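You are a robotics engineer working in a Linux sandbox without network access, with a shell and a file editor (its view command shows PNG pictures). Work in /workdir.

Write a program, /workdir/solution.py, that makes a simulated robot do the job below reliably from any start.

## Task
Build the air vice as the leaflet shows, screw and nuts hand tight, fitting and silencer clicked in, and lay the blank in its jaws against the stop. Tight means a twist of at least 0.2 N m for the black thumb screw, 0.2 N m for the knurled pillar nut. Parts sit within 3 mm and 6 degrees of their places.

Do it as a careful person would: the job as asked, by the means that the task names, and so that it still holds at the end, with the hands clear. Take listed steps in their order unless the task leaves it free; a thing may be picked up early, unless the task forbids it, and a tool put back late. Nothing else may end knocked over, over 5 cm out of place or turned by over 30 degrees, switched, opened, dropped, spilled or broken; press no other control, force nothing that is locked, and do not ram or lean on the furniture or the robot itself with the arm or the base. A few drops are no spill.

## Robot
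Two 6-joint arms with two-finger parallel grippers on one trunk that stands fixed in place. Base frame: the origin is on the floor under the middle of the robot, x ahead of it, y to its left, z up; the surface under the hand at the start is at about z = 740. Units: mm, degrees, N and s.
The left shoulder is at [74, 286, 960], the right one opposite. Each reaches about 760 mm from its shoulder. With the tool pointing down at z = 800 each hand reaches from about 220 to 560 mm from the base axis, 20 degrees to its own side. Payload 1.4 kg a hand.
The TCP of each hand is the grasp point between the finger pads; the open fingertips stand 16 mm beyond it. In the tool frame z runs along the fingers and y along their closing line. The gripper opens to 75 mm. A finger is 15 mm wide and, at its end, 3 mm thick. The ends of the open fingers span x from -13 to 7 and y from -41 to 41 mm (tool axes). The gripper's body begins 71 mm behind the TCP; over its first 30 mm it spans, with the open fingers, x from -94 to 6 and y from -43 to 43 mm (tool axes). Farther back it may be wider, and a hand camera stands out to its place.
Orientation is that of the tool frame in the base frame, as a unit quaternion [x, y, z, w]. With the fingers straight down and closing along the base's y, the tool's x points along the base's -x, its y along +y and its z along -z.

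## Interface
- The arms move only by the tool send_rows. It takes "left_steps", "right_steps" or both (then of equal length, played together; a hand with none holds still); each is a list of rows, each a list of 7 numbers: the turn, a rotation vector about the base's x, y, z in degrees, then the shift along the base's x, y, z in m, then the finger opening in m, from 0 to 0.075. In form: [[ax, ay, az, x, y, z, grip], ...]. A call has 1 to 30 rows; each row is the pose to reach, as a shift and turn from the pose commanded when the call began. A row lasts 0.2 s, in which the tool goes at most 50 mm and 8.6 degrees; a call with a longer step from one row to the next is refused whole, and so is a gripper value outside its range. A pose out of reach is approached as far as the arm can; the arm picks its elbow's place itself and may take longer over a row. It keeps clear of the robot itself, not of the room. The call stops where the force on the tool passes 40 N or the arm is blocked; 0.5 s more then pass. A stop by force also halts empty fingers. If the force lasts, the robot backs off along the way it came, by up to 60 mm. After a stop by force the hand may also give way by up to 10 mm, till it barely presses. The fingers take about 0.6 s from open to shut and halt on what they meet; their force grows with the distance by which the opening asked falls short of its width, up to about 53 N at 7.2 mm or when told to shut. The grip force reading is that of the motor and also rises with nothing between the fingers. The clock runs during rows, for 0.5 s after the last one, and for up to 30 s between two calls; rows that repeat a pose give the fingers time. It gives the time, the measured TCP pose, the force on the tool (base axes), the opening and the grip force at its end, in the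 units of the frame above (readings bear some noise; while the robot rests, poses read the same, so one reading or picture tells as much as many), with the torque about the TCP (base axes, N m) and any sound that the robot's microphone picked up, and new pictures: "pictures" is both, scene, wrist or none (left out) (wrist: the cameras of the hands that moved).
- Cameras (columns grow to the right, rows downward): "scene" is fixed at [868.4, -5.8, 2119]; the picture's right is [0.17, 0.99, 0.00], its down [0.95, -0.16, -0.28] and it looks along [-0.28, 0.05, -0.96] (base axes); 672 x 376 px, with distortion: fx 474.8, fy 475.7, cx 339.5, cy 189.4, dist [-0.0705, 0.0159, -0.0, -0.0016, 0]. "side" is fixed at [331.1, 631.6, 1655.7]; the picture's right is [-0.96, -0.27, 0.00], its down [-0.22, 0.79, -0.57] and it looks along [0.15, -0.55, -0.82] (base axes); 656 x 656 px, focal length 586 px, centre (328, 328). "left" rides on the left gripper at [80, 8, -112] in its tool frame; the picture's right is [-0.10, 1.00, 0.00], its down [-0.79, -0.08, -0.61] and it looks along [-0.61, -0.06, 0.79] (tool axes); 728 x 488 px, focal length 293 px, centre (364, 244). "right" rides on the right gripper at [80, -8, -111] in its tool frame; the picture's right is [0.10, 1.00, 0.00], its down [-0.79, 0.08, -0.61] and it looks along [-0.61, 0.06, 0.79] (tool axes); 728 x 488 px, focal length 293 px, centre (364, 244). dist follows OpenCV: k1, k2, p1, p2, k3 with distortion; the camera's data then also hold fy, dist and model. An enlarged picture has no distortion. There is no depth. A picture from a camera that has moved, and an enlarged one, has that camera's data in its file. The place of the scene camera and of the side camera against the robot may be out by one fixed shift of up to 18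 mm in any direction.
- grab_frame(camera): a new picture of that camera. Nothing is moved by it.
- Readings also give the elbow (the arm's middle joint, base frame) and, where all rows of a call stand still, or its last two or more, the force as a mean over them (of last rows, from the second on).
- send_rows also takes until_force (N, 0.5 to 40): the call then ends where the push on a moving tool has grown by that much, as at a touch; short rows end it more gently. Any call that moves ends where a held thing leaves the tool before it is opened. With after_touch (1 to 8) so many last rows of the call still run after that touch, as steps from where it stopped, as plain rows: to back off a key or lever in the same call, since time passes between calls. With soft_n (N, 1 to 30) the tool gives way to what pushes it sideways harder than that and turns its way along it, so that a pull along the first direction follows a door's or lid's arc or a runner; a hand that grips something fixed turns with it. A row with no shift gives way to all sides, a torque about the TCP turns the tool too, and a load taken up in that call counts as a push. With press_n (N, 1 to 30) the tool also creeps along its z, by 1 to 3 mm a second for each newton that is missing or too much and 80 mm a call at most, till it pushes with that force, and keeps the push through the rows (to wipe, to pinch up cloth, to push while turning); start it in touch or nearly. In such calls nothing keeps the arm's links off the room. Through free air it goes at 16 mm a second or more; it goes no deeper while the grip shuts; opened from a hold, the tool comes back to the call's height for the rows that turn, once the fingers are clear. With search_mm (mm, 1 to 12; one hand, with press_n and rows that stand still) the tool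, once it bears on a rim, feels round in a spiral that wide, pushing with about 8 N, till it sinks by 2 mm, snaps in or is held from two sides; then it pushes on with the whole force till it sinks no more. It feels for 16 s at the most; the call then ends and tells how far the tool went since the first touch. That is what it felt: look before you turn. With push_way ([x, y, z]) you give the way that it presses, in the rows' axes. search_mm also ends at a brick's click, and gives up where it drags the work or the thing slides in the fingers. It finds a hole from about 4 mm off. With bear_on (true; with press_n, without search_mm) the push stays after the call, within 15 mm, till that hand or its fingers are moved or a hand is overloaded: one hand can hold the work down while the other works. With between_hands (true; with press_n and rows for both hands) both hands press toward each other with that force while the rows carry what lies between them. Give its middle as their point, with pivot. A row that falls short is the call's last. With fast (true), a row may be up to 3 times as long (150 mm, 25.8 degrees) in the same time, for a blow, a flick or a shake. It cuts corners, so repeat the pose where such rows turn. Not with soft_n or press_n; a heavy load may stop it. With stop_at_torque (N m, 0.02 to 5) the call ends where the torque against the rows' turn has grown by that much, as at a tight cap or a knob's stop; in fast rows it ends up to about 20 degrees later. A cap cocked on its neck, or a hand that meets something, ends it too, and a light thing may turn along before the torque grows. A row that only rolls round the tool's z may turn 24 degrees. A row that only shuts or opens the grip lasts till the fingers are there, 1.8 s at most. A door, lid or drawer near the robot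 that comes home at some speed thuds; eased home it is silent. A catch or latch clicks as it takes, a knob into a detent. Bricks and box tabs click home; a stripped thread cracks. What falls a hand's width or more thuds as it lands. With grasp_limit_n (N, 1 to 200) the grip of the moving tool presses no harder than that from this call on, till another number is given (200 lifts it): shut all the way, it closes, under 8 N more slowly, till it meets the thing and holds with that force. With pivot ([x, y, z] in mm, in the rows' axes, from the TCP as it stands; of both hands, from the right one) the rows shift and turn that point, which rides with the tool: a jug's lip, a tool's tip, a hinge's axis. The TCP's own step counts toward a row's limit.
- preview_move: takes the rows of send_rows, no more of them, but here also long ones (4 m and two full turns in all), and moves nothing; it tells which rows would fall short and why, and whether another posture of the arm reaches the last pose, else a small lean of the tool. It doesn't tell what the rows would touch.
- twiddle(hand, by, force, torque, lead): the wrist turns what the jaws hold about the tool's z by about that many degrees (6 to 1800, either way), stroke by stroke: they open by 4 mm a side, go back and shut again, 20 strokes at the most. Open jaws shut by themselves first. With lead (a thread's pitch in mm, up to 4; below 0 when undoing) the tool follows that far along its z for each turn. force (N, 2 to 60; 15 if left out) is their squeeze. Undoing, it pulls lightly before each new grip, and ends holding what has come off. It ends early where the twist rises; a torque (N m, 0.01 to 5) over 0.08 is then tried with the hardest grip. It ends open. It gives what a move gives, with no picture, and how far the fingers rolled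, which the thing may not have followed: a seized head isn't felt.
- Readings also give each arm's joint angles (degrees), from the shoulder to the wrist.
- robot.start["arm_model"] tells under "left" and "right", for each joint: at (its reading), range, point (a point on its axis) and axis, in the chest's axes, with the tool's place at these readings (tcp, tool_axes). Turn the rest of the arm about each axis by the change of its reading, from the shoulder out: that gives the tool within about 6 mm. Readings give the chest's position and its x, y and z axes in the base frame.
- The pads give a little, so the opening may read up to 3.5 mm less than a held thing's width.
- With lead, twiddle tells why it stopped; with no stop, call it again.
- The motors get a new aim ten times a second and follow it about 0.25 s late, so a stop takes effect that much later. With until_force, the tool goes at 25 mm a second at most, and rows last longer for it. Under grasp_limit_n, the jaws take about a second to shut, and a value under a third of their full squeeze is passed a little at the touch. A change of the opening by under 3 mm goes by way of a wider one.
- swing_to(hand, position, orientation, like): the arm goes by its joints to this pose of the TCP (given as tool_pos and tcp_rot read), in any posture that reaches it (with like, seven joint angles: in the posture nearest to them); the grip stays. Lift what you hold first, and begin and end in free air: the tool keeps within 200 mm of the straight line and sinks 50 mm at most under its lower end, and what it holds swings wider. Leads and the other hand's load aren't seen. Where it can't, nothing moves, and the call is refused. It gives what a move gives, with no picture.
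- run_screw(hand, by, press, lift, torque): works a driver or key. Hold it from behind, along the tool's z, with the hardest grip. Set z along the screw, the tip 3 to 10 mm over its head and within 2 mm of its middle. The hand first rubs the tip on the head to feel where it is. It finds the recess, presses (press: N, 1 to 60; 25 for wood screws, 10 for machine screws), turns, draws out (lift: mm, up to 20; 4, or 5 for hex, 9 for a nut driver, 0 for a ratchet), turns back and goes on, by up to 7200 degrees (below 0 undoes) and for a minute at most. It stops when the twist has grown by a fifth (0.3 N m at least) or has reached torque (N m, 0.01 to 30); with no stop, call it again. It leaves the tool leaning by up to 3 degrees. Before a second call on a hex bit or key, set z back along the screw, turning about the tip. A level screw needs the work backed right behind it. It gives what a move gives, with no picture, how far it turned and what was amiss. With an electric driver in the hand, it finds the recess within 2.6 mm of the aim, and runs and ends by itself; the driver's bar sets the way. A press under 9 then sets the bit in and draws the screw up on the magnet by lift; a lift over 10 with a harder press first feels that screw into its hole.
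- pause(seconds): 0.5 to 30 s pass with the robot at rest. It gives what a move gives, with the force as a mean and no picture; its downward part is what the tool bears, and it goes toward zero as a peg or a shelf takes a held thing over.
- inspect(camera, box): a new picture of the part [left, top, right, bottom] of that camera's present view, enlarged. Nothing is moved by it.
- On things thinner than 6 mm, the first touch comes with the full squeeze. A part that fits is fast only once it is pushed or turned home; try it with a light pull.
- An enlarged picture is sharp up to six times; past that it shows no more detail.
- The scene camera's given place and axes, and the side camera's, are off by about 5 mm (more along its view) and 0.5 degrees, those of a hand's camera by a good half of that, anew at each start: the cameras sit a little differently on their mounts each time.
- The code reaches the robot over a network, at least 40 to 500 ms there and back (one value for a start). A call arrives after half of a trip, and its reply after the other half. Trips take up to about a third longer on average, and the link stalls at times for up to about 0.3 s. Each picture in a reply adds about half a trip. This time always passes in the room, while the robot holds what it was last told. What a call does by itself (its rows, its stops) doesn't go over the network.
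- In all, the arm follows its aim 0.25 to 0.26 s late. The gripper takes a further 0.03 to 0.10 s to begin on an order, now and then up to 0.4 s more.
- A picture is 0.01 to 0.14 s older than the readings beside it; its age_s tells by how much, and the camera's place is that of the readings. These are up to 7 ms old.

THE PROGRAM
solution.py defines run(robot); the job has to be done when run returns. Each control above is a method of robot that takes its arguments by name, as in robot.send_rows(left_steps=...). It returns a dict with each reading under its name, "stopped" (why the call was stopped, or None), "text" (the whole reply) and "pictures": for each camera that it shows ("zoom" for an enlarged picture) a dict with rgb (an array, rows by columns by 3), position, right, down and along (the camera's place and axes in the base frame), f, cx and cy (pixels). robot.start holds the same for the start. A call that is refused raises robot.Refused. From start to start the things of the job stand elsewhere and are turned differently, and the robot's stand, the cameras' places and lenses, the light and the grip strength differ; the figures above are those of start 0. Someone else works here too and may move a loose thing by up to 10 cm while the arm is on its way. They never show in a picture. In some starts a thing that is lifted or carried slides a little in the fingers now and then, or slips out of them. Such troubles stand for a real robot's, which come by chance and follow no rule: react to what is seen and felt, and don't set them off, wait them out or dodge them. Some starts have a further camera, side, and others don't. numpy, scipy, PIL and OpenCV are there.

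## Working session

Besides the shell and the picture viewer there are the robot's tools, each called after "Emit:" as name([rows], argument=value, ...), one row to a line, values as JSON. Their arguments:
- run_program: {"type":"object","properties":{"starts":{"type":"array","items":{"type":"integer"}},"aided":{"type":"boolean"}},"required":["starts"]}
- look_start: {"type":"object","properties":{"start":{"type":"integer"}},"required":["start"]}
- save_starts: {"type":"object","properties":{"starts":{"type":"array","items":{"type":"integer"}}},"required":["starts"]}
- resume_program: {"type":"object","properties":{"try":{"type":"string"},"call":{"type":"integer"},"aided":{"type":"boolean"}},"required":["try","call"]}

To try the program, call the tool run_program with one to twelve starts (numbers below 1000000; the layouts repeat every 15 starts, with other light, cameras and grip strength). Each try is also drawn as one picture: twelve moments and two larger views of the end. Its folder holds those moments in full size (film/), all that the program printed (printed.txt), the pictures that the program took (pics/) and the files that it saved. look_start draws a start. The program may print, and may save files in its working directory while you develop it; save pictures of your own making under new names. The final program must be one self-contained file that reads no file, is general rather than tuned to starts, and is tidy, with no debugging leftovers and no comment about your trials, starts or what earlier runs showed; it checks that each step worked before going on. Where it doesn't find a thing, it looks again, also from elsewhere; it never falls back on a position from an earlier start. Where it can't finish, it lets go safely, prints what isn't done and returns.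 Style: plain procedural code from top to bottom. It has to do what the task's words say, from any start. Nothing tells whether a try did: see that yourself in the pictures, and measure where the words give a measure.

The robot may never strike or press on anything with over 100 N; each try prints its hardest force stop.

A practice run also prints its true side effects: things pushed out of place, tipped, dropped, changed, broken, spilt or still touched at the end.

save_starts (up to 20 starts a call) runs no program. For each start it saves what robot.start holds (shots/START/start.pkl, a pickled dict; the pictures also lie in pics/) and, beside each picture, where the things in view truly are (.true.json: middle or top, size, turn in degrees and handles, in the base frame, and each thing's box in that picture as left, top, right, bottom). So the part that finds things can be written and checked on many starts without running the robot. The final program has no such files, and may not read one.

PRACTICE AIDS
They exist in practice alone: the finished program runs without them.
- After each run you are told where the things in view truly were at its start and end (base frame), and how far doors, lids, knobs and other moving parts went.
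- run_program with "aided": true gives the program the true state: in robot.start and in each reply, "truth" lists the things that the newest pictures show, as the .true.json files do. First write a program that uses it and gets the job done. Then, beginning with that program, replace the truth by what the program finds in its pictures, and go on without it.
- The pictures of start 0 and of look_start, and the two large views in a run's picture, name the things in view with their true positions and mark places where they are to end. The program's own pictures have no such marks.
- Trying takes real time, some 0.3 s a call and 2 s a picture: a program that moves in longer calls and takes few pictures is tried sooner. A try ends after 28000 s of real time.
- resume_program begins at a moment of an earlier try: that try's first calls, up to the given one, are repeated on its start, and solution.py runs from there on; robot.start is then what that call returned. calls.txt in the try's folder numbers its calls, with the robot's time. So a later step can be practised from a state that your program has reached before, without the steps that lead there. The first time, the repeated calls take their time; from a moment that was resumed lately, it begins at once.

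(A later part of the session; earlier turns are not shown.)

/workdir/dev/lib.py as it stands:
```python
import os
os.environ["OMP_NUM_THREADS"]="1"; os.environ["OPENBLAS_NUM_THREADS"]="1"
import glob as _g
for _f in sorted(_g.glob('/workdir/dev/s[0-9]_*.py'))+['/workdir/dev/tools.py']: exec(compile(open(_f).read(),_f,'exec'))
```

```bash
cd /workdir/dev; cat s6_move.py
```

```text
# ---------------------------------------------------------------- keeping clear

CELL, MAP_CORNER, MAP_SIZE = 2.0, np.array([-100.0, -1000.0]), (600, 1000)
WALL = 1300


def cells(points):
    index = np.rint((points[..., :2] - MAP_CORNER) / CELL).astype(np.int32)
    return index[..., 0].clip(0, MAP_SIZE[0] - 1), index[..., 1].clip(0, MAP_SIZE[1] - 1)


def footprint(points):
    return paint(np.zeros(MAP_SIZE, np.uint8), np.transpose(cells(points))[:, ::-1], 1)


def height_map(world, without=None):
    """The height of what stands at each place. Whatever is beside the table counts as a wall."""
    heights = np.full(MAP_SIZE, TABLE, np.float32)
    x, y = (MAP_CORNER[i] + CELL * np.arange(MAP_SIZE[i]) for i in (0, 1))
    low, high = world.table.min(0), world.table.max(0)
    heights[np.ix_(x > low[0] + 60, (y < low[1] - 35) | (y > high[1] + 35))] = WALL
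    for thing in world.things:
        model = SHAPES[thing["kind"]]
        for piece, planes in zip(model["pieces"], model["planes"] @ inv(thing["T"])) if thing is not without else ():
            rows, columns = cells(apply(thing["T"], piece))
            window = np.s_[rows.min():rows.max() + 1, columns.min():columns.max() + 1]
            mask = paint(np.zeros(heights[window].shape, np.uint8), np.c_[columns - columns.min(), rows - rows.min()], 1)
            top = apply(thing["T"], piece)[:, 2].max()
            for a, b, c, d in planes[planes[:, 2] > 0.3]:
                top = np.minimum(top, -(a * x[window[0], None] + b * y[window[1]] + d) / c)
            heights[window] = np.maximum(heights[window], top * mask)
    return heights


def widened(heights, margin):
    size = 2 * int(margin / CELL) + 1
    return cv2.dilate(heights, cv2.getStructuringElement(cv2.MORPH_ELLIPSE if size < 15 else cv2.MORPH_RECT, (size, size)))


def hand_points(narrow, wide):
    """Points of the hand (tool frame) that must stay clear while its opening is between the two."""
    points = []
    for z, x0, thickness in ((16, -6, 2.7), (8, -12, 4), (0, -18, 5.2), (-11, -27, 7), (-22, -37, 12), (-33, -47, 17),
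                             (-44, -66, 22), (-54, -97, 29)):
        across = np.linspace(narrow / 2 + 1, wide / 2 + thickness, int((wide - narrow + 2 * thickness) / 20) + 2)
        points += itertools.product(np.linspace(x0, 6.5, int((6 - x0) / 11) + 2), np.r_[across, -across], [z])
    points += itertools.product((-99, 9), np.linspace(-46, 46, 7), (-68, -90))
    points += itertools.product(range(-81, 0, 18), (-46, 46), (-68, -90))
    ball = unit(np.array(list(itertools.product((-1, 0, 1), repeat=3)), float))
    camera = np.vstack([(87, 0, -118) + ball * (22, 28, 22), (48, 0, -118) + ball[::2] * 18])
    wrist = [drum(radius, z, z - 25, -44) for radius, z in ((38, -110), (46, -160), (50, -210))]
    return np.vstack([points, camera, *wrist])


def lift_needed(heights, poses, points):
    """How far each pose must be raised for the points to be above the heights."""
    placed = np.float32(points) @ np.float32(poses[..., :3, :3]).swapaxes(-1, -2) + np.float32(poses[..., None, :3, 3])
    return (heights[cells(placed)] - placed[..., 2]).max(-1)


# ---------------------------------------------------------------- moving

class Trouble(Exception):
    """A step did not work out."""


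class Blocked(Trouble):
    """A move was cut short by what the hand met."""


def take(world, reply):
    """Notes the readings of a reply."""
    for arm in world.arms:
        angles = np.delete(reply[arm.name + "_joint angles"], 2) - (0, 0, 0, 0, 90, 0)
        angles = angles * (-arm.side, 1, 1, 1, -arm.side, -arm.side)
        T, J = tool_pose(arm, angles)
        arm.angles = angles + np.linalg.pinv(J[:3]) @ (reply[arm.name + "_tool_pos"] - T[:3, 3])
        arm.opening = reply[arm.name + "_opening"]
        arm.force, arm.moment = np.array(reply[arm.name + "_force"]), np.array(reply[arm.name + "_moment"])
    for sound in re.findall("snap|click|pop", " ".join(re.findall("heard:.*", reply["text"]))):
        world.clicked = sound != "pop"
    return reply


def strain(arm, angles, wrench):
    """How far each joint's command must lead for the tool to exert a force (N) and torque (N mm)."""
    return tool_pose(arm, angles)[1].T @ wrench / STIFFNESS


def drive(world, arm, commands, grips=None):
    """Sends joint commands, a row each, or several where the step is too long."""
    poses, openings = [arm.sent], [arm.grip]
    for angles, grip in zip(commands, np.broadcast_to(arm.grip if grips is None else grips, len(commands))):
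        last = poses[-1]
        step = pose_twist(tool_pose(arm, angles)[0] @ inv(last), last[:3, 3])
        count = int(max(np.linalg.norm(step[:3]) / 140, np.degrees(np.linalg.norm(step[3:])) / 25)) + 1
        poses += [twist_pose(step * (i + 1) / count, last[:3, 3]) @ last for i in range(count)]
        openings += [float(np.clip(grip, 0, OPEN))] * count
    ends = list(range(len(poses), 1, -30))[::-1]
    for first, end in zip([1] + ends, ends):
        rows = [np.r_[np.degrees(rotvec(T[:3, :3] @ arm.sent[:3, :3].T)), (T - arm.sent)[:3, 3] / 1000, grip / 1000].tolist()
                for T, grip in zip(poses[first:end], openings[first:end])]
        reply = take(world, world.robot.send_rows(**{arm.name + "_steps": rows}, fast=True))
        arm.sent, arm.grip, arm.parked = poses[end - 1], openings[end - 1], False
        if reply["stopped"]:
            arm.sent = tool_pose(arm, arm.angles)[0]
            raise (Trouble if "left the tool" in reply["stopped"] else Blocked)(reply["stopped"])


def at_rest(arm, angles):
    """The command that holds the arm at these readings with no joint straining against its friction."""
    droop = (-0.07, 1.03, -0.05, 0.48, 0, 0) - sag(angles) * (0, 0.73, 0, 0.42, 0, 0)
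    return angles - droop + arm.trim + strain(arm, angles, arm.load)


def along(arm, path, push=0.0):
    """The commands that take the arm through these readings, each joint led by its friction, pushing down (N)."""
    steps = np.diff(np.vstack([arm.angles, path]), axis=0)
    leads = np.clip(steps * len(path) / 0.1, -1, 1) * FRICTION + steps * DRAG
    return [at_rest(arm, angles) + lead + strain(arm, angles, np.r_[-push * UP, 0, 0, 0]) for angles, lead in zip(path, leads)]


def eased(steps):
    """Shares from 0 to 1, slow at both ends."""
    return 0.5 - 0.5 * np.cos(np.linspace(0, np.pi, int(steps) + 3))


def reaching(arm, poses):
    """The readings for tool poses. Where the arm can't take one, the tool tips outward about its pinch."""
    angles, room = readings_for(arm, np.reshape(poses, (-1, 4, 4)))
    for i in np.flatnonzero(room < 1):
        pinch = apply(poses[i], PAD)
        axis, tips = unit(np.cross(pinch - arm.shoulder, UP)), np.arange(31)
        tipped, rooms = readings_for(arm, np.array([about(rot(axis * tip), pinch) @ poses[i] for tip in np.radians(tips)]))
        angles[i] = tipped[np.argmax(np.minimum(rooms, 1) - 0.3 * tips)]
    return angles


def straight(arm, goal, step):
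    """Readings on the straight way from where the tool is to goal, about step mm apart."""
    start = hand(arm)
    twist = pose_twist(goal @ inv(start), start[:3, 3])
    shares = eased(max(np.linalg.norm(twist[:3]), 150 * np.linalg.norm(twist[3:])) / step)[1:]
    return reaching(arm, [twist_pose(twist * share, start[:3, 3]) @ start for share in shares])


def note_miss(arm, aim):
    """Corrects what is known of the robot's command by how the arm, at rest in free air, has missed its aim."""
    miss = arm.angles - aim
    twist, usual = tool_pose(arm, aim)[1] @ miss, np.repeat([1.5, 0.012], 3)
    twist = np.clip(twist, -7 * usual, 7 * usual) - 0.65 * np.clip(twist, -usual, usual)
    arm.sent = twist_pose(twist, arm.sent[:3, 3]) @ arm.sent
    arm.trim = 0.97 * arm.trim - 0.1 * miss * (np.abs(miss).max() < 1.5)


def glide(world, arm, goal, step=10.0, grip=None):
    """Goes straight to goal, to within a few mm."""
    path = straight(arm, goal, step)
    drive(world, arm, along(arm, [*path, path[-1]]), grip)


def run_in(arm, aim, tip, start):
    """The change of the joints that shifts the tip to `start` and in which every joint takes a fair part."""
    J = lever(tip) @ tool_pose(arm, aim)[1]
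    changes = np.array([(-0.7, 0, elbow, 0, 0, -1.5) for elbow in np.arange(0.5, 6, 0.25)])
    changes[:, [1, 3, 4]] = np.linalg.solve(J[:3, [1, 3, 4]], (start - changes @ J[:3].T).T).T
    least = np.minimum(changes[:, 1:4] / (-1.2, 1.5, -1.5), 1).min(1)
    return changes[np.argmax(15 * least - np.degrees(np.linalg.norm(changes @ J[3:].T, axis=1)))]


def alight(world, arm, goal, way=(), grip=None, free=True, start=10 * UP):
    """Comes down on goal from `start` beside it, after the readings of way.

    All joints ease in together from the same side each time, so that their error repeats. Where
    goal is in free air, that error is trimmed out for the next moves.
    """
    aim = reaching(arm, [goal])[0]
    change = run_in(arm, aim, goal[:3, :3] @ (arm.held["in_hand"][:3, 3] if arm.held else PAD), start)
    top, last = np.clip(aim + change, *LIMITS), way[-1] if len(way) else arm.angles
    commands = along(arm, [*way, *(last + np.outer((0.4, 0.8, 1, 1), top - last))])
    shares = np.r_[np.linspace(1, 0, 6)[1:] ** 2, 0]
    commands += [at_rest(arm, aim + (share + step * DRAG) * (top - aim)) - np.sign(change) * FRICTION
                 for share, step in zip(shares, np.diff(np.r_[1, shares]))] + [at_rest(arm, aim)]
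    drive(world, arm, commands, np.where(np.arange(len(commands)) < len(way) // 2, arm.grip, arm.grip if grip is None else grip))
    if free:
        note_miss(arm, aim)
    trace("alight", (pose_twist(hand(arm) @ inv(goal), apply(goal, PAD)) * DEG).round(1), "J3 %d" % aim[2], free)


def folded(arm, swing):
    """The joint angles of the arm drawn in, and swung outward by so many degrees."""
    return np.array([swing * arm.side, 2, 104, 74, 0, 0.0])


def sweep(first, last):
    """Joint angles from first to last, easing in and out, and how far along each is."""
    share = eased((np.abs(last - first) / (7, 6, 9, 12, 12, 14)).max())
    return first + np.outer(share, last - first), share


def way_to(world, arm, goal, grip=None):
    """Readings that take the tool up, across over everything, and down to just above goal."""
    if arm.parked:
        drive(world, arm, sweep(arm.angles, folded(arm, 15))[0][::2])
    arm.local = np.eye(4)
    start = hand(arm)
    points = hand_points(min(arm.opening, grip or OPEN), max(arm.opening, grip or 0))
    if arm.held:
        points = np.vstack([points, apply(arm.held["in_hand"], SHAPES[arm.held["kind"]]["corners"])])
    heights = height_map(world)
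    heights = widened(np.maximum(heights * (heights < WALL), np.float32(TABLE + 35)), 24) + 25
    ends = np.array([start, goal])
    for _ in range(5):
        first, last = reaching(arm, ends)
        across, share = sweep(first, last)
        lifts = lift_needed(heights, np.array([hand(arm, angles) for angles in across]), points).clip(0, 120)
        if lifts.max() < 2:
            break
        ends[:, 2, 3] += [(lifts * np.minimum(2 - 2 * share, 1)).max(), (lifts * np.minimum(2 * share, 1)).max()]
    rise, fall = ends[:, 2, 3] - (start[2, 3], goal[2, 3])
    up = [shifted(start, UP * z) for z in (4, 10, 20, 35, *range(55, 500, 25)) if z < rise - 5]
    down = [shifted(goal, UP * z) for z in range(12, 500, 25) if z < fall][::-1]
    return [*reaching(arm, up), *across, *reaching(arm, down)]


def travel(world, arm, goal, grip=None):
    alight(world, arm, goal, way_to(world, arm, shifted(goal, UP * 10), grip), grip)


def descend(world, arm, goal, grip=None):
    """Goes straight to just above goal and alights on it."""
    alight(world, arm, goal, straight(arm, shifted(goal, UP * 14), 12), grip, free=False)


def swing_aside(world, arm):
    """Sends the arm to its place beside the shoulder."""
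    T = pose(rz(80 * arm.side) @ DOWN, (90, 520 * arm.side, 980))
    take(world, world.robot.swing_to(hand=arm.name, position=T[:3, 3].tolist(),
                                     orientation=Rotation.from_matrix(T[:3, :3]).as_quat().tolist()))
    arm.sent, arm.parked = T, True


def park(world, arm):
    """Takes the arm out of the way."""
    if not arm.parked:
        drive(world, arm, along(arm, way_to(world, arm, hand(arm, folded(arm, 15)))))
        swing_aside(world, arm)
```

```bash
cd /workdir/dev; cat s7_look.py
```

```text
# ---------------------------------------------------------------- looking

FAINT, PLAIN = 0.58, 0.7  # shares of a thing's edges that a picture bears out


def hand_shapes(arm):
    T, (swing, shoulder, elbow) = hand(arm), arm.angles[:3]
    upper = pose(rz(swing), arm.shoulder + arm.error[:3]) @ pose(ry(shoulder), (OFFSET, 0, 0))
    return [dict(kind="finger", T=T @ pose(p=(0, arm.opening / 2, 0)), grown=1.0),
            dict(kind="thumb", T=T @ pose(p=(0, -arm.opening / 2, 0)), grown=1.0), dict(kind="palm", T=T),
            dict(kind="limb", T=upper), dict(kind="limb", T=upper @ pose(ry(elbow - CROOK), UP * UPPER_ARM))]


def solids(world, *without):
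    """Everything that can hide something else."""
    found = list(world.things)
    for arm in world.arms:
        found += hand_shapes(arm) if not arm.parked else []
        if arm.held:
            arm.held["T"] = hand(arm) @ arm.held["in_hand"]
            found.append(arm.held)
    return [solid for solid in found if not any(solid is other for other in without)]


def pixels_in(picture, view, points):
    """Where points show in a camera's whole picture, distortion and all."""
    offsets = project(view, points)[0] - view["c"]
    k1, k2 = picture["dist"][:2] if picture.get("dist") is not None else (0, 0)
    r2 = np.minimum(np.square(offsets / view["f"]).sum(1, keepdims=True), 1.5)
    return view["c"] + offsets * (1 + k1 * r2 + k2 * r2 ** 2)


def enlarged(world, camera, size, centre, zoom):
    half = size / zoom / 2
    centre = np.clip(centre, half, size - half)
    box = np.rint(np.r_[centre - half, centre + half]).astype(int).tolist()
    return world.robot.inspect(camera=camera, box=box)["pictures"]["zoom"]


def camera_view(world, camera, T, points=None, most=6.0):
    """A new view from a camera at pose T, enlarged to the points if there are any."""
    if points is None:
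        picture = world.robot.grab_frame(camera=camera)["pictures"][camera]
    else:
        picture = world.robot.start["pictures"][camera]
        whole = dict(make_view(picture), T=T)
        at = pixels_in(picture, whole, points).clip(0, whole["size"])
        zoom = np.clip((whole["size"] / (np.ptp(at, axis=0) + 1)).min(), 1.2, most)
        picture = enlarged(world, camera, whole["size"], (at.min(0) + at.max(0)) / 2, zoom)
    return dict(make_view(picture), T=T)


def hand_view(world, arm, points=None):
    return camera_view(world, arm.name, hand(arm) @ arm.camera, points, 2.6)


def around(thing, margin):
    """The corners of a box around a thing."""
    corners = apply(thing["T"], SHAPES[thing["kind"]]["corners"])
    return np.array(list(itertools.product(*zip(corners.min(0) - margin, corners.max(0) + margin))))


def mount_camera(world, arm):
    """Finds how the hand camera sits on the hand, from how it sees the open fingers."""
    view = make_view(world.robot.start["pictures"][arm.name], inv(tool_pose(arm, arm.angles)[0]))
    fingers = [dict(kind=kind, T=pose(p=(0, side * OPEN / 2, 0))) for kind, side in (("finger", 1), ("thumb", -1))]
    result = search(fingers, [view], [], spread(3, 0.3), view["T"][:3, 3], 12, 0)
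    arm.camera = inv(result["X"]) @ view["T"] if result["support"] > 0.5 else view["T"]


def vice(world):
    return [world.base] + [thing for thing in world.things if thing.get("home")]


def follow_vice(world):
    """Notes how the vice has slid on the table, from a new view of the scene camera, which it gives."""
    view = camera_view(world, "scene", world.cameras["scene"], around(world.base, 25))
    parts = vice(world)
    result = search(parts, [view], solids(world, *parts), spread((4, 4, 0.01), (0.01, 0.01, 1)), middle(world.base), 4)
    trace("vice", result["support"], result["count"], pose_twist(result["X"], middle(world.base)) * DEG)
    if result["support"] < 0.45 - 20 / (result["count"] + 1):
        raise Trouble("the vice is not where it was")
    for thing in parts if result["support"] * result["count"] > 120 else ():
        thing["T"] = result["X"] @ thing["T"]
    return view


def take_bearings(world, arm, views):
    """Corrects the arm's error, and the views, by where they show the vice. Tells whether they do."""
    arm.local, before = np.eye(4), hand(arm)
    T, J = hand(arm), tool_pose(arm, arm.angles)[1]
    H = np.c_[np.eye(6, 3), J, J @ sag(arm.angles)]
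    noise = spread(0.7, 0.15) * max(stretch(arm.angles), 1) ** 3 + 0.15 ** 2 * np.outer(J[:, 0], J[:, 0])
    prior = H @ arm.doubt @ H.T + 4 * noise
    for view in views:
        view["T"] = T @ arm.camera
    tries = 48 if np.trace(prior[3:, 3:]) > np.radians(1.5) ** 2 else 4
    result = search(vice(world), views, solids(world, *vice(world)), prior, T[:3, 3], tries)
    seen = result["support"] > 0.5 and result["count"] > 60
    if seen:
        twist = pose_twist(inv(result["X"]), T[:3, 3])
        gain = arm.doubt @ H.T @ np.linalg.inv(H @ arm.doubt @ H.T + noise + np.linalg.pinv(result["known"]))
        arm.error = arm.error + gain @ twist
        arm.doubt = 1.03 * (arm.doubt - gain @ H @ arm.doubt)
    arm.local = (inv(result["X"]) @ T if seen else before) @ inv(hand(arm))
    for view in views:
        view["T"] = hand(arm) @ arm.camera
    trace("bearings", arm.name, result["support"], result["count"], pose_twist(inv(result["X"]), T[:3, 3]) * DEG, arm.error)
    return seen


def find_vice(world, arm, *views):
    """Notes where the vice is and where the hand is against it. Gives the scene camera's view of it."""
    view = follow_vice(world)
    if not take_bearings(world, arm, [hand_view(world, arm), *views]):
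        raise Trouble("the %s hand's camera does not find the vice" % arm.name)
    return view


def use(world, arm):
    for other in world.arms:
        if other is not arm:
            park(world, other)


def outlooks(world, arm, centre, distances, spots):
    """Tool poses in free air from which the hand camera has centre at one of the spots of its picture."""
    poses = []
    for turn, tilt, distance, spot in itertools.product(range(-90, 91, 30), (-30, -10, 10, 35), distances, spots):
        R = rz(bearing(arm, centre) + turn) @ ry(-tilt) @ DOWN
        poses.append(pose(R, centre - R @ apply(arm.camera, distance * unit(np.r_[spot, 1]))))
    poses = np.array(poses)
    clear = lift_needed(widened(height_map(world), 30), poses, hand_points(OPEN, OPEN)) < -35
    return poses[clear & (readings_for(arm, poses)[1] > 8)]


def calibrate(world, arm):
    """Measures the arm's error by looking at the base from the postures that tell most about it."""
    use(world, arm)
    centre, seen = middle(world.base), 0
    poses = outlooks(world, arm, centre, (260, 340, 420), ((0, 0), (-0.4, 0), (0.4, 0), (0, -0.4), (0, 0.4)))
    choices = [(T, np.c_[np.eye(6, 3), tool_pose(arm, angles)[1], np.zeros(6)] / max(stretch(angles), 1) ** 1.5)
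               for T, angles in zip(poses, reaching(arm, poses))]
    for _ in range(min(10, len(choices))):
        gains = [np.linalg.det(H @ arm.doubt @ H.T + spread(1, 0.2)) for _, H in choices]
        near = [np.linalg.norm(T[:3, 3] - centre) for T, _ in choices]
        travel(world, arm, choices.pop(np.argmax(gains / np.power(near, 2)) if seen else np.argmin(near))[0])
        seen += take_bearings(world, arm, [hand_view(world, arm, around(world.base, 10 if seen > 2 else 50))])
        if seen == 5:
            return
    raise Trouble("the %s hand's camera does not find the base" % arm.name)


def viewpoints(world, centre):
    """Takes a hand camera close to a point, from one side and then from another. Yields its arm at each."""
    arm = min(world.arms, key=lambda arm: abs(np.linalg.norm(centre - arm.shoulder) - 450) + 40 * arm.parked)
    use(world, arm)
    poses = outlooks(world, arm, centre, (210, 260, 330, 420), ((0, -0.45), (0, 0)))
    eyes = (poses @ arm.camera)[:, :3, 3] - centre
    costs = np.linalg.norm(eyes, axis=1) / 300 - np.minimum(unit(eyes)[:, 2], 0.92)
    for _ in poses[:2]:
        travel(world, arm, poses[costs.argmin()], OPEN)
        yield arm
        costs = costs + 3 * np.maximum(unit(eyes) @ unit(eyes[costs.argmin()]), 0.72)


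def clash(thing, other):
    """The share of a thing that would lie in the solid of another."""
    model = SHAPES[thing["kind"]]
    body = apply(thing["T"], np.vstack([0.6 * piece + 0.4 * centre for piece, centre in zip(model["pieces"], model["centres"])]))
    within, local = inside(body, other, -1), apply(inv(other["T"]), body)
    for x, y, _, radius in SHAPES[other["kind"]]["holes"]:
        within &= np.linalg.norm(local[:, :2] - (x, y), axis=1) > radius + 1
    return within.mean()


def discount(view, thing, things):
    """Weakens a known thing's edges in the view's coarse maps."""
    X = search([thing], [view], things, spread(2, 0.5), middle(thing), 1)["X"]
    weights = np.ones(edge_maps(view, 2).shape[1:], np.float32)
    for pixel in project(view, apply(X, visible_edges(view, [thing], things, 4.0, 9999)[0]))[0] / 4:
        cv2.circle(weights, np.rint(pixel).astype(int), 3, 0.2, -1)
    edge_maps(view, 2)[:] = edge_maps(view, 2) * weights


def identify(views, things, kinds, centre):
    """The thing of those kinds that the views show best near centre, in whatever pose, besides the known things."""
    grid, guesses = np.mgrid[-24:25:1.5, -24:25:1.5, -21:22:3].reshape(3, -1).T + centre, []
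    for thing in things:
        if np.linalg.norm(middle(thing) - centre) < SHAPES[thing["kind"]]["radius"] + 40:
            grid = grid[~inside(grid, thing, -1) | (grid[:, 2] == grid[:, 2].max())]
            for view in views:
                discount(view, thing, things)
    shifts = [np.rint((project(view, grid)[0] - project(view, centre)[0]) / 4 + 45).clip(0, 90).astype(int) for view in views]
    for kind in kinds:
        tilts = [resting(kind, ry(tilt)) for tilt in range(0, 181, 15)] if kind in ROUND else rests(kind)
        for rest in tilts:
            for turn in range(0, 360, 360 if kind in ROUND and abs(rest[2, 2]) > 0.99 else 12):
                thing = dict(kind=kind, T=pose(rz(turn)) @ rest)
                scores = -1.0 * (grid[:, 2] < TABLE + middle(thing)[2] - 6)
                thing["T"] = shifted(thing["T"], centre - middle(thing))
                for view, shift in zip(views, shifts):
                    match = edge_scores(view, *visible_edges(view, [thing], [], 6.0, 80)[:2], 2, 45)
                    scores += (0.2 * match + cv2.dilate(match, np.ones((5, 5))))[shift[:, 1], shift[:, 0]]
                guesses.append((scores.max(), dict(thing, T=shifted(thing["T"], grid[scores.argmax()] - centre))))
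    found = []
    for score, thing in sorted(guesses, key=lambda guess: -guess[0])[:14]:
        slips = [search([thing], [view], things, spread(2.5, 0.01), middle(thing), 1)["X"] for view in views]
        agreeing = [dict(view, T=inv(X) @ view["T"]) for view, X in zip(views, slips)]
        thing["T"] = fit([thing], agreeing, things, spread(3, 8), middle(thing), 2.5, most=200)["X"] @ thing["T"]
        fits = [fit([thing], [view], things, spread(1.5, 1), middle(thing), 1.5, most=200) for view in agreeing]
        thing["T"] = shifted(thing["T"], np.mean([pose_twist(X, middle(thing))[:3] for X in slips], axis=0))
        whole = [len(visible_edges(view, [thing], [], most=200)[0]) for view in views]
        clear = np.mean([f["support"] * min(1, f["count"] / max(0.5 * count, 60)) for f, count in zip(fits, whole)])
        found.append(dict(thing, clear=clear - 0.6 * sum(clash(thing, other) for other in things), doubt=1.5))
    return max(found, key=lambda thing: thing["clear"])


def examine(world, centre, kinds):
    """Looks closely at a place. Gives the thing of those kinds that shows best there."""
    box = centre + (30 + max(SHAPES[kind]["radius"] for kind in kinds)) * np.vstack([np.eye(3), -np.eye(3)])
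    views = [hand_view(world, arm, box) for arm in viewpoints(world, centre)]
    if not views:
        return dict(clear=0)
    thing = identify(views, world.things, kinds, centre)
    trace("examine", kinds, centre.round(), thing["kind"], thing["clear"], middle(thing).round(), lean(thing["T"]))
    for view in views:
        trace_view("examine", view, [thing], world.things)
    axis, ray, floors = thing["T"][:3, 2], sum(unit(view["T"][:3, 3] - centre) for view in views), (0, RACK_TOP)
    if abs(axis[2]) > 0.996:
        thing["T"] = about(turn_onto(axis, UP * np.sign(axis[2])), middle(thing)) @ thing["T"]
        floors = levels(world.things, thing["kind"], thing["T"])
    gap = min((around(thing, 0)[0, 2] - TABLE - floor for floor in floors), key=abs)
    return dict(thing, T=shifted(thing["T"], -ray / ray[2] * gap * (abs(gap) < 6)))


def missing(world):
    return [kind for kind, number in KINDS.items() if len(of_kind(world.things, kind)) < number]


def seek(world):
    """Examines the odd spots of the view from above while parts are missing, those last that have shown nothing before.

    A faint sighting counts only when no other spot shows that part better.
    """
    heights, unsure = widened(height_map(world), 6).clip(TABLE, TABLE + 60), []
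    tops = [(pixel, heights[cells(on_level(world.top, pixel, TABLE + 25))]) for pixel in odd_spots(world.top, world.things, world.table)]
    spots = [on_level(world.top, pixel, max(top + 5, TABLE + 18)) for pixel, top in tops]
    for spot in sorted(spots, key=lambda spot: sum(np.linalg.norm(spot - other) < 15 for other in world.barren)):
        if set(missing(world)) - {"spacer"}:
            thing = examine(world, spot, missing(world))
            (world.things if thing["clear"] > PLAIN else unsure).append(thing)
            world.barren += [spot] * int(thing["clear"] < FAINT)
    for thing in sorted(unsure, key=lambda thing: -thing["clear"]):
        if thing["clear"] > FAINT and thing["kind"] in missing(world) and sum(clash(thing, other) for other in world.things) < 0.3:
            world.things.append(thing)


def overview(world, camera, area, zoom):
    """A view from above on area (x0, x1, y0, y1), joined from enlarged pictures of a fixed camera."""
    picture = world.robot.grab_frame(camera=camera)["pictures"][camera]
    whole = make_view(picture)
    whole["T"] = world.cameras.setdefault(camera, whole["T"])
    spots = np.array(list(itertools.product(np.arange(*area[:2], 15), np.arange(*area[2:], 15), [TABLE + 10])))
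    at = pixels_in(picture, whole, spots)
    at, tile, views = at[(at > 0).all(1) & (at < whole["size"]).all(1)], whole["size"] / zoom * 0.94, [whole]
    for v in np.arange(at[:, 1].min(initial=9999), at[:, 1].max(initial=0), tile[1]):
        row = at[np.abs(at[:, 1] - v - tile[1] / 2) <= tile[1] / 2 + 1, 0]
        for u in np.arange(row.min(), row.max() + 0.1, tile[0]):
            views.append(dict(make_view(enlarged(world, camera, whole["size"], (u, v) + tile / 2, zoom)), T=whole["T"]))
    top = overhead(views, area)
    table_top(top)
    return top


def find_parts(world):
    """Adds the standing parts that the view from above shows and that aren't known yet."""
    for rounds, least in ((False, 0.95), (True, 1.1)):
        find(world.top, world.things, {kind: n for kind, n in KINDS.items() if (kind in ROUND) == rounds}, least, world.ghosts)


def survey(world):
    """Finds the table, the things on it and the beam that bears the arms, with the scene camera."""
    whole = make_view(world.robot.grab_frame(camera="scene")["pictures"]["scene"])
    world.table = table_top(overhead([whole], (100, 1100, -950, 950), 1.0))
    low, high = world.table.min(0), world.table.max(0)
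    world.area = (low[0] - 25, low[0] + 540, max(low[1], -760), min(high[1], 760))
    world.top = top = overview(world, "scene", world.area, 4)
    find(top, world.things, dict(base=1), 0.6)
    if not world.things:
        raise Trouble("the base is not to be seen")
    world.base = base = world.things[0]
    base["T"] = fit([base], [top], [], spread(20, (0.01, 0.01, 1)), middle(base), 4)["X"] @ base["T"]
    top["T"], world.cameras["scene"] = (shifted(T, UP * (TABLE - base["T"][2, 3])) for T in (top["T"], world.cameras["scene"]))
    base.update(T=pose(rz(heading(base["T"])), (*base["T"][:2, 3], TABLE)), doubt=0)
    beam = [dict(kind="beam", T=np.eye(4))]
    result = search(beam, [dict(whole, T=world.cameras["scene"])], [], spread((14, 14, 2.5), 0.5), middle(beam[0]), 12, 0)
    world.things += moved(beam, result["X"]) if result["support"] > 0.45 else beam
    find(top, world.things, dict(leaflet=1, rack=1), 0.5)
    find_parts(world)
    trace_view("survey", top, world.things)


def wake(world):
    """Clears the arms from the table, finds the things on it and calibrates the arms."""
    take(world, world.robot.start)
    for arm in world.arms:
        mount_camera(world, arm)
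    for arm in world.arms:
        swing_aside(world, arm)
    survey(world)
    left, right = world.arms
    calibrate(world, right)
    left.error[:3], left.doubt[:3, :3] = right.error[:3], right.doubt[:3, :3] + np.eye(3) * 9
    calibrate(world, left)
    seek(world)
```

```bash
cd /workdir; dev/S 048_start64 | tail -30; W=140 dev/G 048_start64 890 960 | head -80; cat devsol.py; cat dev/R; cat dev/q2.py
```

```text
== 048_start64
69 dowel;86 dowel;103 fixed;225 screw;241 slider;256 T l held thing left tool; comm;288 keeper;335 keeper;356 cylinder;497 nut;650 nut;748 nut;860 nut;877 soft;894 soft;922 T guard is out of reach;949 T guard is out of reach;976 T guard is out of reach;993 T guard is out of reach;1010 T guard is out of reach;1027 T guard is out of reach;1044 T guard is out of reach;1071 T guard is out of reach;1088 T guard is out of reach;
893 vice 0.80 377 [-0.01 0.01 0. -0. 0. -0.02]
894 bearings left 0.81 711 [0.4 0.57 0.41 -0.04 0.04 0.01] [3.96 -0.97 1.49 0.13 -0.82 0. 0.56 -0.15 -4.16 0.47]
894 HOME? soft 0.90 403 [0.15 -1.07 0.42 -0.55 0.42 0.04]
894 DONE soft
894 nudge guard left 29.78 [14. -23. 0.] [-13. 74. 55. -5. 6. -67.] 55.00 [-21. 35. 14.]
895 alight [-0.1 0.1 -0.4 -0.1 -0.1 0.1] J3 54 True
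896 closely guard 0.94 377 [0.37 0.37 -2.54 -0.23 0.62 -0.14]
897 alight [0.6 -0.1 0.1 0.1 0. 0.1] J3 53 False
898 nudged [15.23 -22.22 0.43] [6.3 -2. 0.7]
901 closely guard 0.93 303 [0.07 -0.23 5.86 -0.22 -0.3 -0.15]
901 nudge guard left 36.07 [11. -18. 0.] [-13. 79. 46. -6. 33. 67.] 65.00 [-17. 30. 16.]
902 alight [0.9 -0.8 0.6 0.1 0. -0.1] J3 46 True
903 closely guard 0.90 293 [-3.45 -1.46 -1.43 0.26 -0.9 0.29]
904 alight [0.2 -0.6 0.5 -0.2 0. 0.] J3 49 False
905 nudged [12.03 -17.08 2.68] [-4.7 1.2 1.9]
908 closely guard 0.93 240 [-0.57 -1.84 0.76 -0.19 0.09 0.42]
908 nudge guard left 40.78 [11. -18. 0.] [-14. 81. 45. -14. 35. 64.] 70.00 [-18. 30. 20.]
909 alight [-0.1 -0.1 0.4 -0. 0.2 0.1] J3 48 True
910 closely guard 0.95 318 [-0.25 0.46 -1.58 0.04 0.08 0.]
911 alight [-0.2 0.2 -0.1 -0. -0. 0.1] J3 45 False
912 nudged [12.37 -17.14 1.59] [1.3 -0.5 0.6]
915 closely guard 0.94 240 [-2.2 -1.15 1.17 -0.05 0. -0.47]
915 nudge guard left 38.09 [11. -18. 0.] [-19. 81. 48. -19. 17. 56.] 70.00 [-18. 30. 20.]
916 alight [0.1 -0.1 -1. -0. 0. -0.1] J3 50 True
917 closely guard 0.97 181 [0.62 0.88 -1.4 0.01 0.05 0.03]
918 alight [0.3 0.1 0.8 0.1 -0.1 -0.] J3 47 False
919 nudged [11.31 -16.82 4.] [-13.8 4.9 4.4]
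922 closely guard 0.96 154 [-2.3 0.62 0.97 -0.05 -0.12 -0.63]
922 TROUBLE the guard is out of reach
936 group base 0.80 0 [0.42 -0.03 0. 0. -0. 0.18]
936 group rack 0.96 0 [-0.21 -0.11 -0. 0. 0. 0.02]
938 alight [0.6 -0.9 -0.2 -0. -0.1 -0.1] J3 81 True
939 examine ['guard'] [796. -14. 758.] guard 0.82 [783. 7. 755.] 82.64
939 nudge guard left 34.86 [10. -19. 0.] [-20. 81. 48. -19. 17. 56.] 70.00 [-16. 31. 21.]
943 alight [-0.5 0.4 -0.6 0.2 0. 0.1] J3 50 True
944 closely guard 0.60 309 [4.65 15.14 3.7 3.61 -4.72 -1.8]
945 alight [0.4 -0. 0.6 0.1 -0.2 -0.1] J3 51 False
946 nudged [10.2 -16.98 0.78] [0.9 -0.1 0.5]
949 closely guard 0.84 238 [6.96 -14.71 -14.53 13.22 5.11 5.67]
949 TROUBLE the guard is out of reach
import sys
sys.path.insert(0,'/workdir/dev')
import lib
from lib import Spy,Cap,LIMIT
def run(robot):
    LIMIT.update(real=4200,troubles=10)
    try: lib.run(Spy(robot))
    except Cap: print('CAPPED')
#!/bin/bash
# R run call first last : solution.py that resumes steps first..last
cat > /workdir/solution.py <<F
import sys
sys.path.insert(0,'/workdir/dev')
from lib import *
def run(robot):
    LIMIT.update(real=${REAL:-1500},troubles=${TR:-4})
    world=restore(Spy(robot),'$1',$2)
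    try:
        $5
        for k in range($3,$4+1): print(k,fit_part(world,*STEPS[k]))
    except Cap: print('CAPPED')
F
from lib import *
def trace(*a): pass
import lib; lib.trace=trace
def load(k):
    if k in (0,8,11,14):
        n=38 if k==11 else 37
        w=pickle.load(open(f'../runs/031_start{k}/ck/{n}.pkl','rb'))[0]
        D,_=pickle.load(open(f'../runs/031_start{k}/D.pkl','rb'))
        for c,vs in D:
            near=min(w.things,key=lambda t:np.linalg.norm(middle(t)-c)); kind=near['kind'] if k!=8 else 'nut'
            if k==8 or (kind=='silencer' and k!=11):
                if k!=8: forget(w,near)
                t=identify(vs,w.things,[kind],c)
                if k!=8: t['T'][2,3]+=TABLE-around(t,0)[0,2]
                w.things.append(t)
        if k==11:
            t=of_kind(w.things,'fitting')[0]; t['T']=pose(rz(180),(206,-353,TABLE))@resting('fitting',ry(90))
    elif k in (12,13): w=pickle.load(open(sorted(glob.glob(f'../runs/029_start{k}/ck/4?.pkl'))[0],'rb'))[0]
    else:
        things,tb,_=pickle.load(open(f'W{k}.pkl','rb'))
        w=SimpleNamespace(arms=[make_arm('left',1),make_arm('right',-1)],things=things,table=tb,base=things[0])
    w.grasps={}
    for a in w.arms: a.local=np.eye(4); a.failures=[]
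    return w
def chain(w,k,only=None):
    out=[]
    for kind,place in STEPS:
        goal=SimpleNamespace(**dict(vars(place),T=w.base['T']@place.T)); things=[t for t in of_kind(w.things,kind) if not t.get('home')]; s=kind+':'; t0=time.time()
        thing=things[0]
        for hop in range(6) if only is None or kind in only else ():
            p=min((plan(w,t,goal) for t in things),key=lambda p:p.total); thing=p.thing; things=[thing]
            if p.total>=NEVER: s+=' NEVER%s'%middle(thing)[:2].round(); break
            forget(w,thing); p.arm.held=thing; thing['in_hand']=inv(p.T)@thing['T']
            if p.rough: thing['in_hand']=about((nearest_alike(kind,inv(p.G),thing['in_hand'])@inv(thing['in_hand']))[:3,:3],PAD)@thing['in_hand']
            t=choose_site(w,p.arm,p.sites,p.width); H=hand_for(p.arm,t.T); p.arm.held=None; thing['T']=settled(kind,t.T) if kind in ROUND and not t.entry else t.T; w.things.append(thing)
            s+=' %s%s%.0f/%.0f>%.0f'%(p.arm.name[0],'~'*p.rough,p.cost,180-lean(p.T),180-lean(H))+('=%.0f'%t.cost if t.final else '(%.0f)'%lean(t.T))
            if t.final: break
        thing.update(T=shifted(goal.T,-UP*THREAD*(kind in THREADED)),home=True)
        if only is None or kind in only:
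            if kind in THREADED: a,poses,op=best_stroke(w,thing); s+=' S%s%d/%.0f'%(a.name[0],len(poses)*5-5,180-lean(poses[0]))
            out.append(s+(' %.0fs'%(time.time()-t0) if time.time()-t0>8 else ''))
    print(k,'; '.join(out),flush=True)
if __name__=='__main__':
    only=[a for a in sys.argv[1:] if not a.isdigit()] or None
    for k in [int(a) for a in sys.argv[1:] if a.isdigit()]: chain(load(k),k,only)
```

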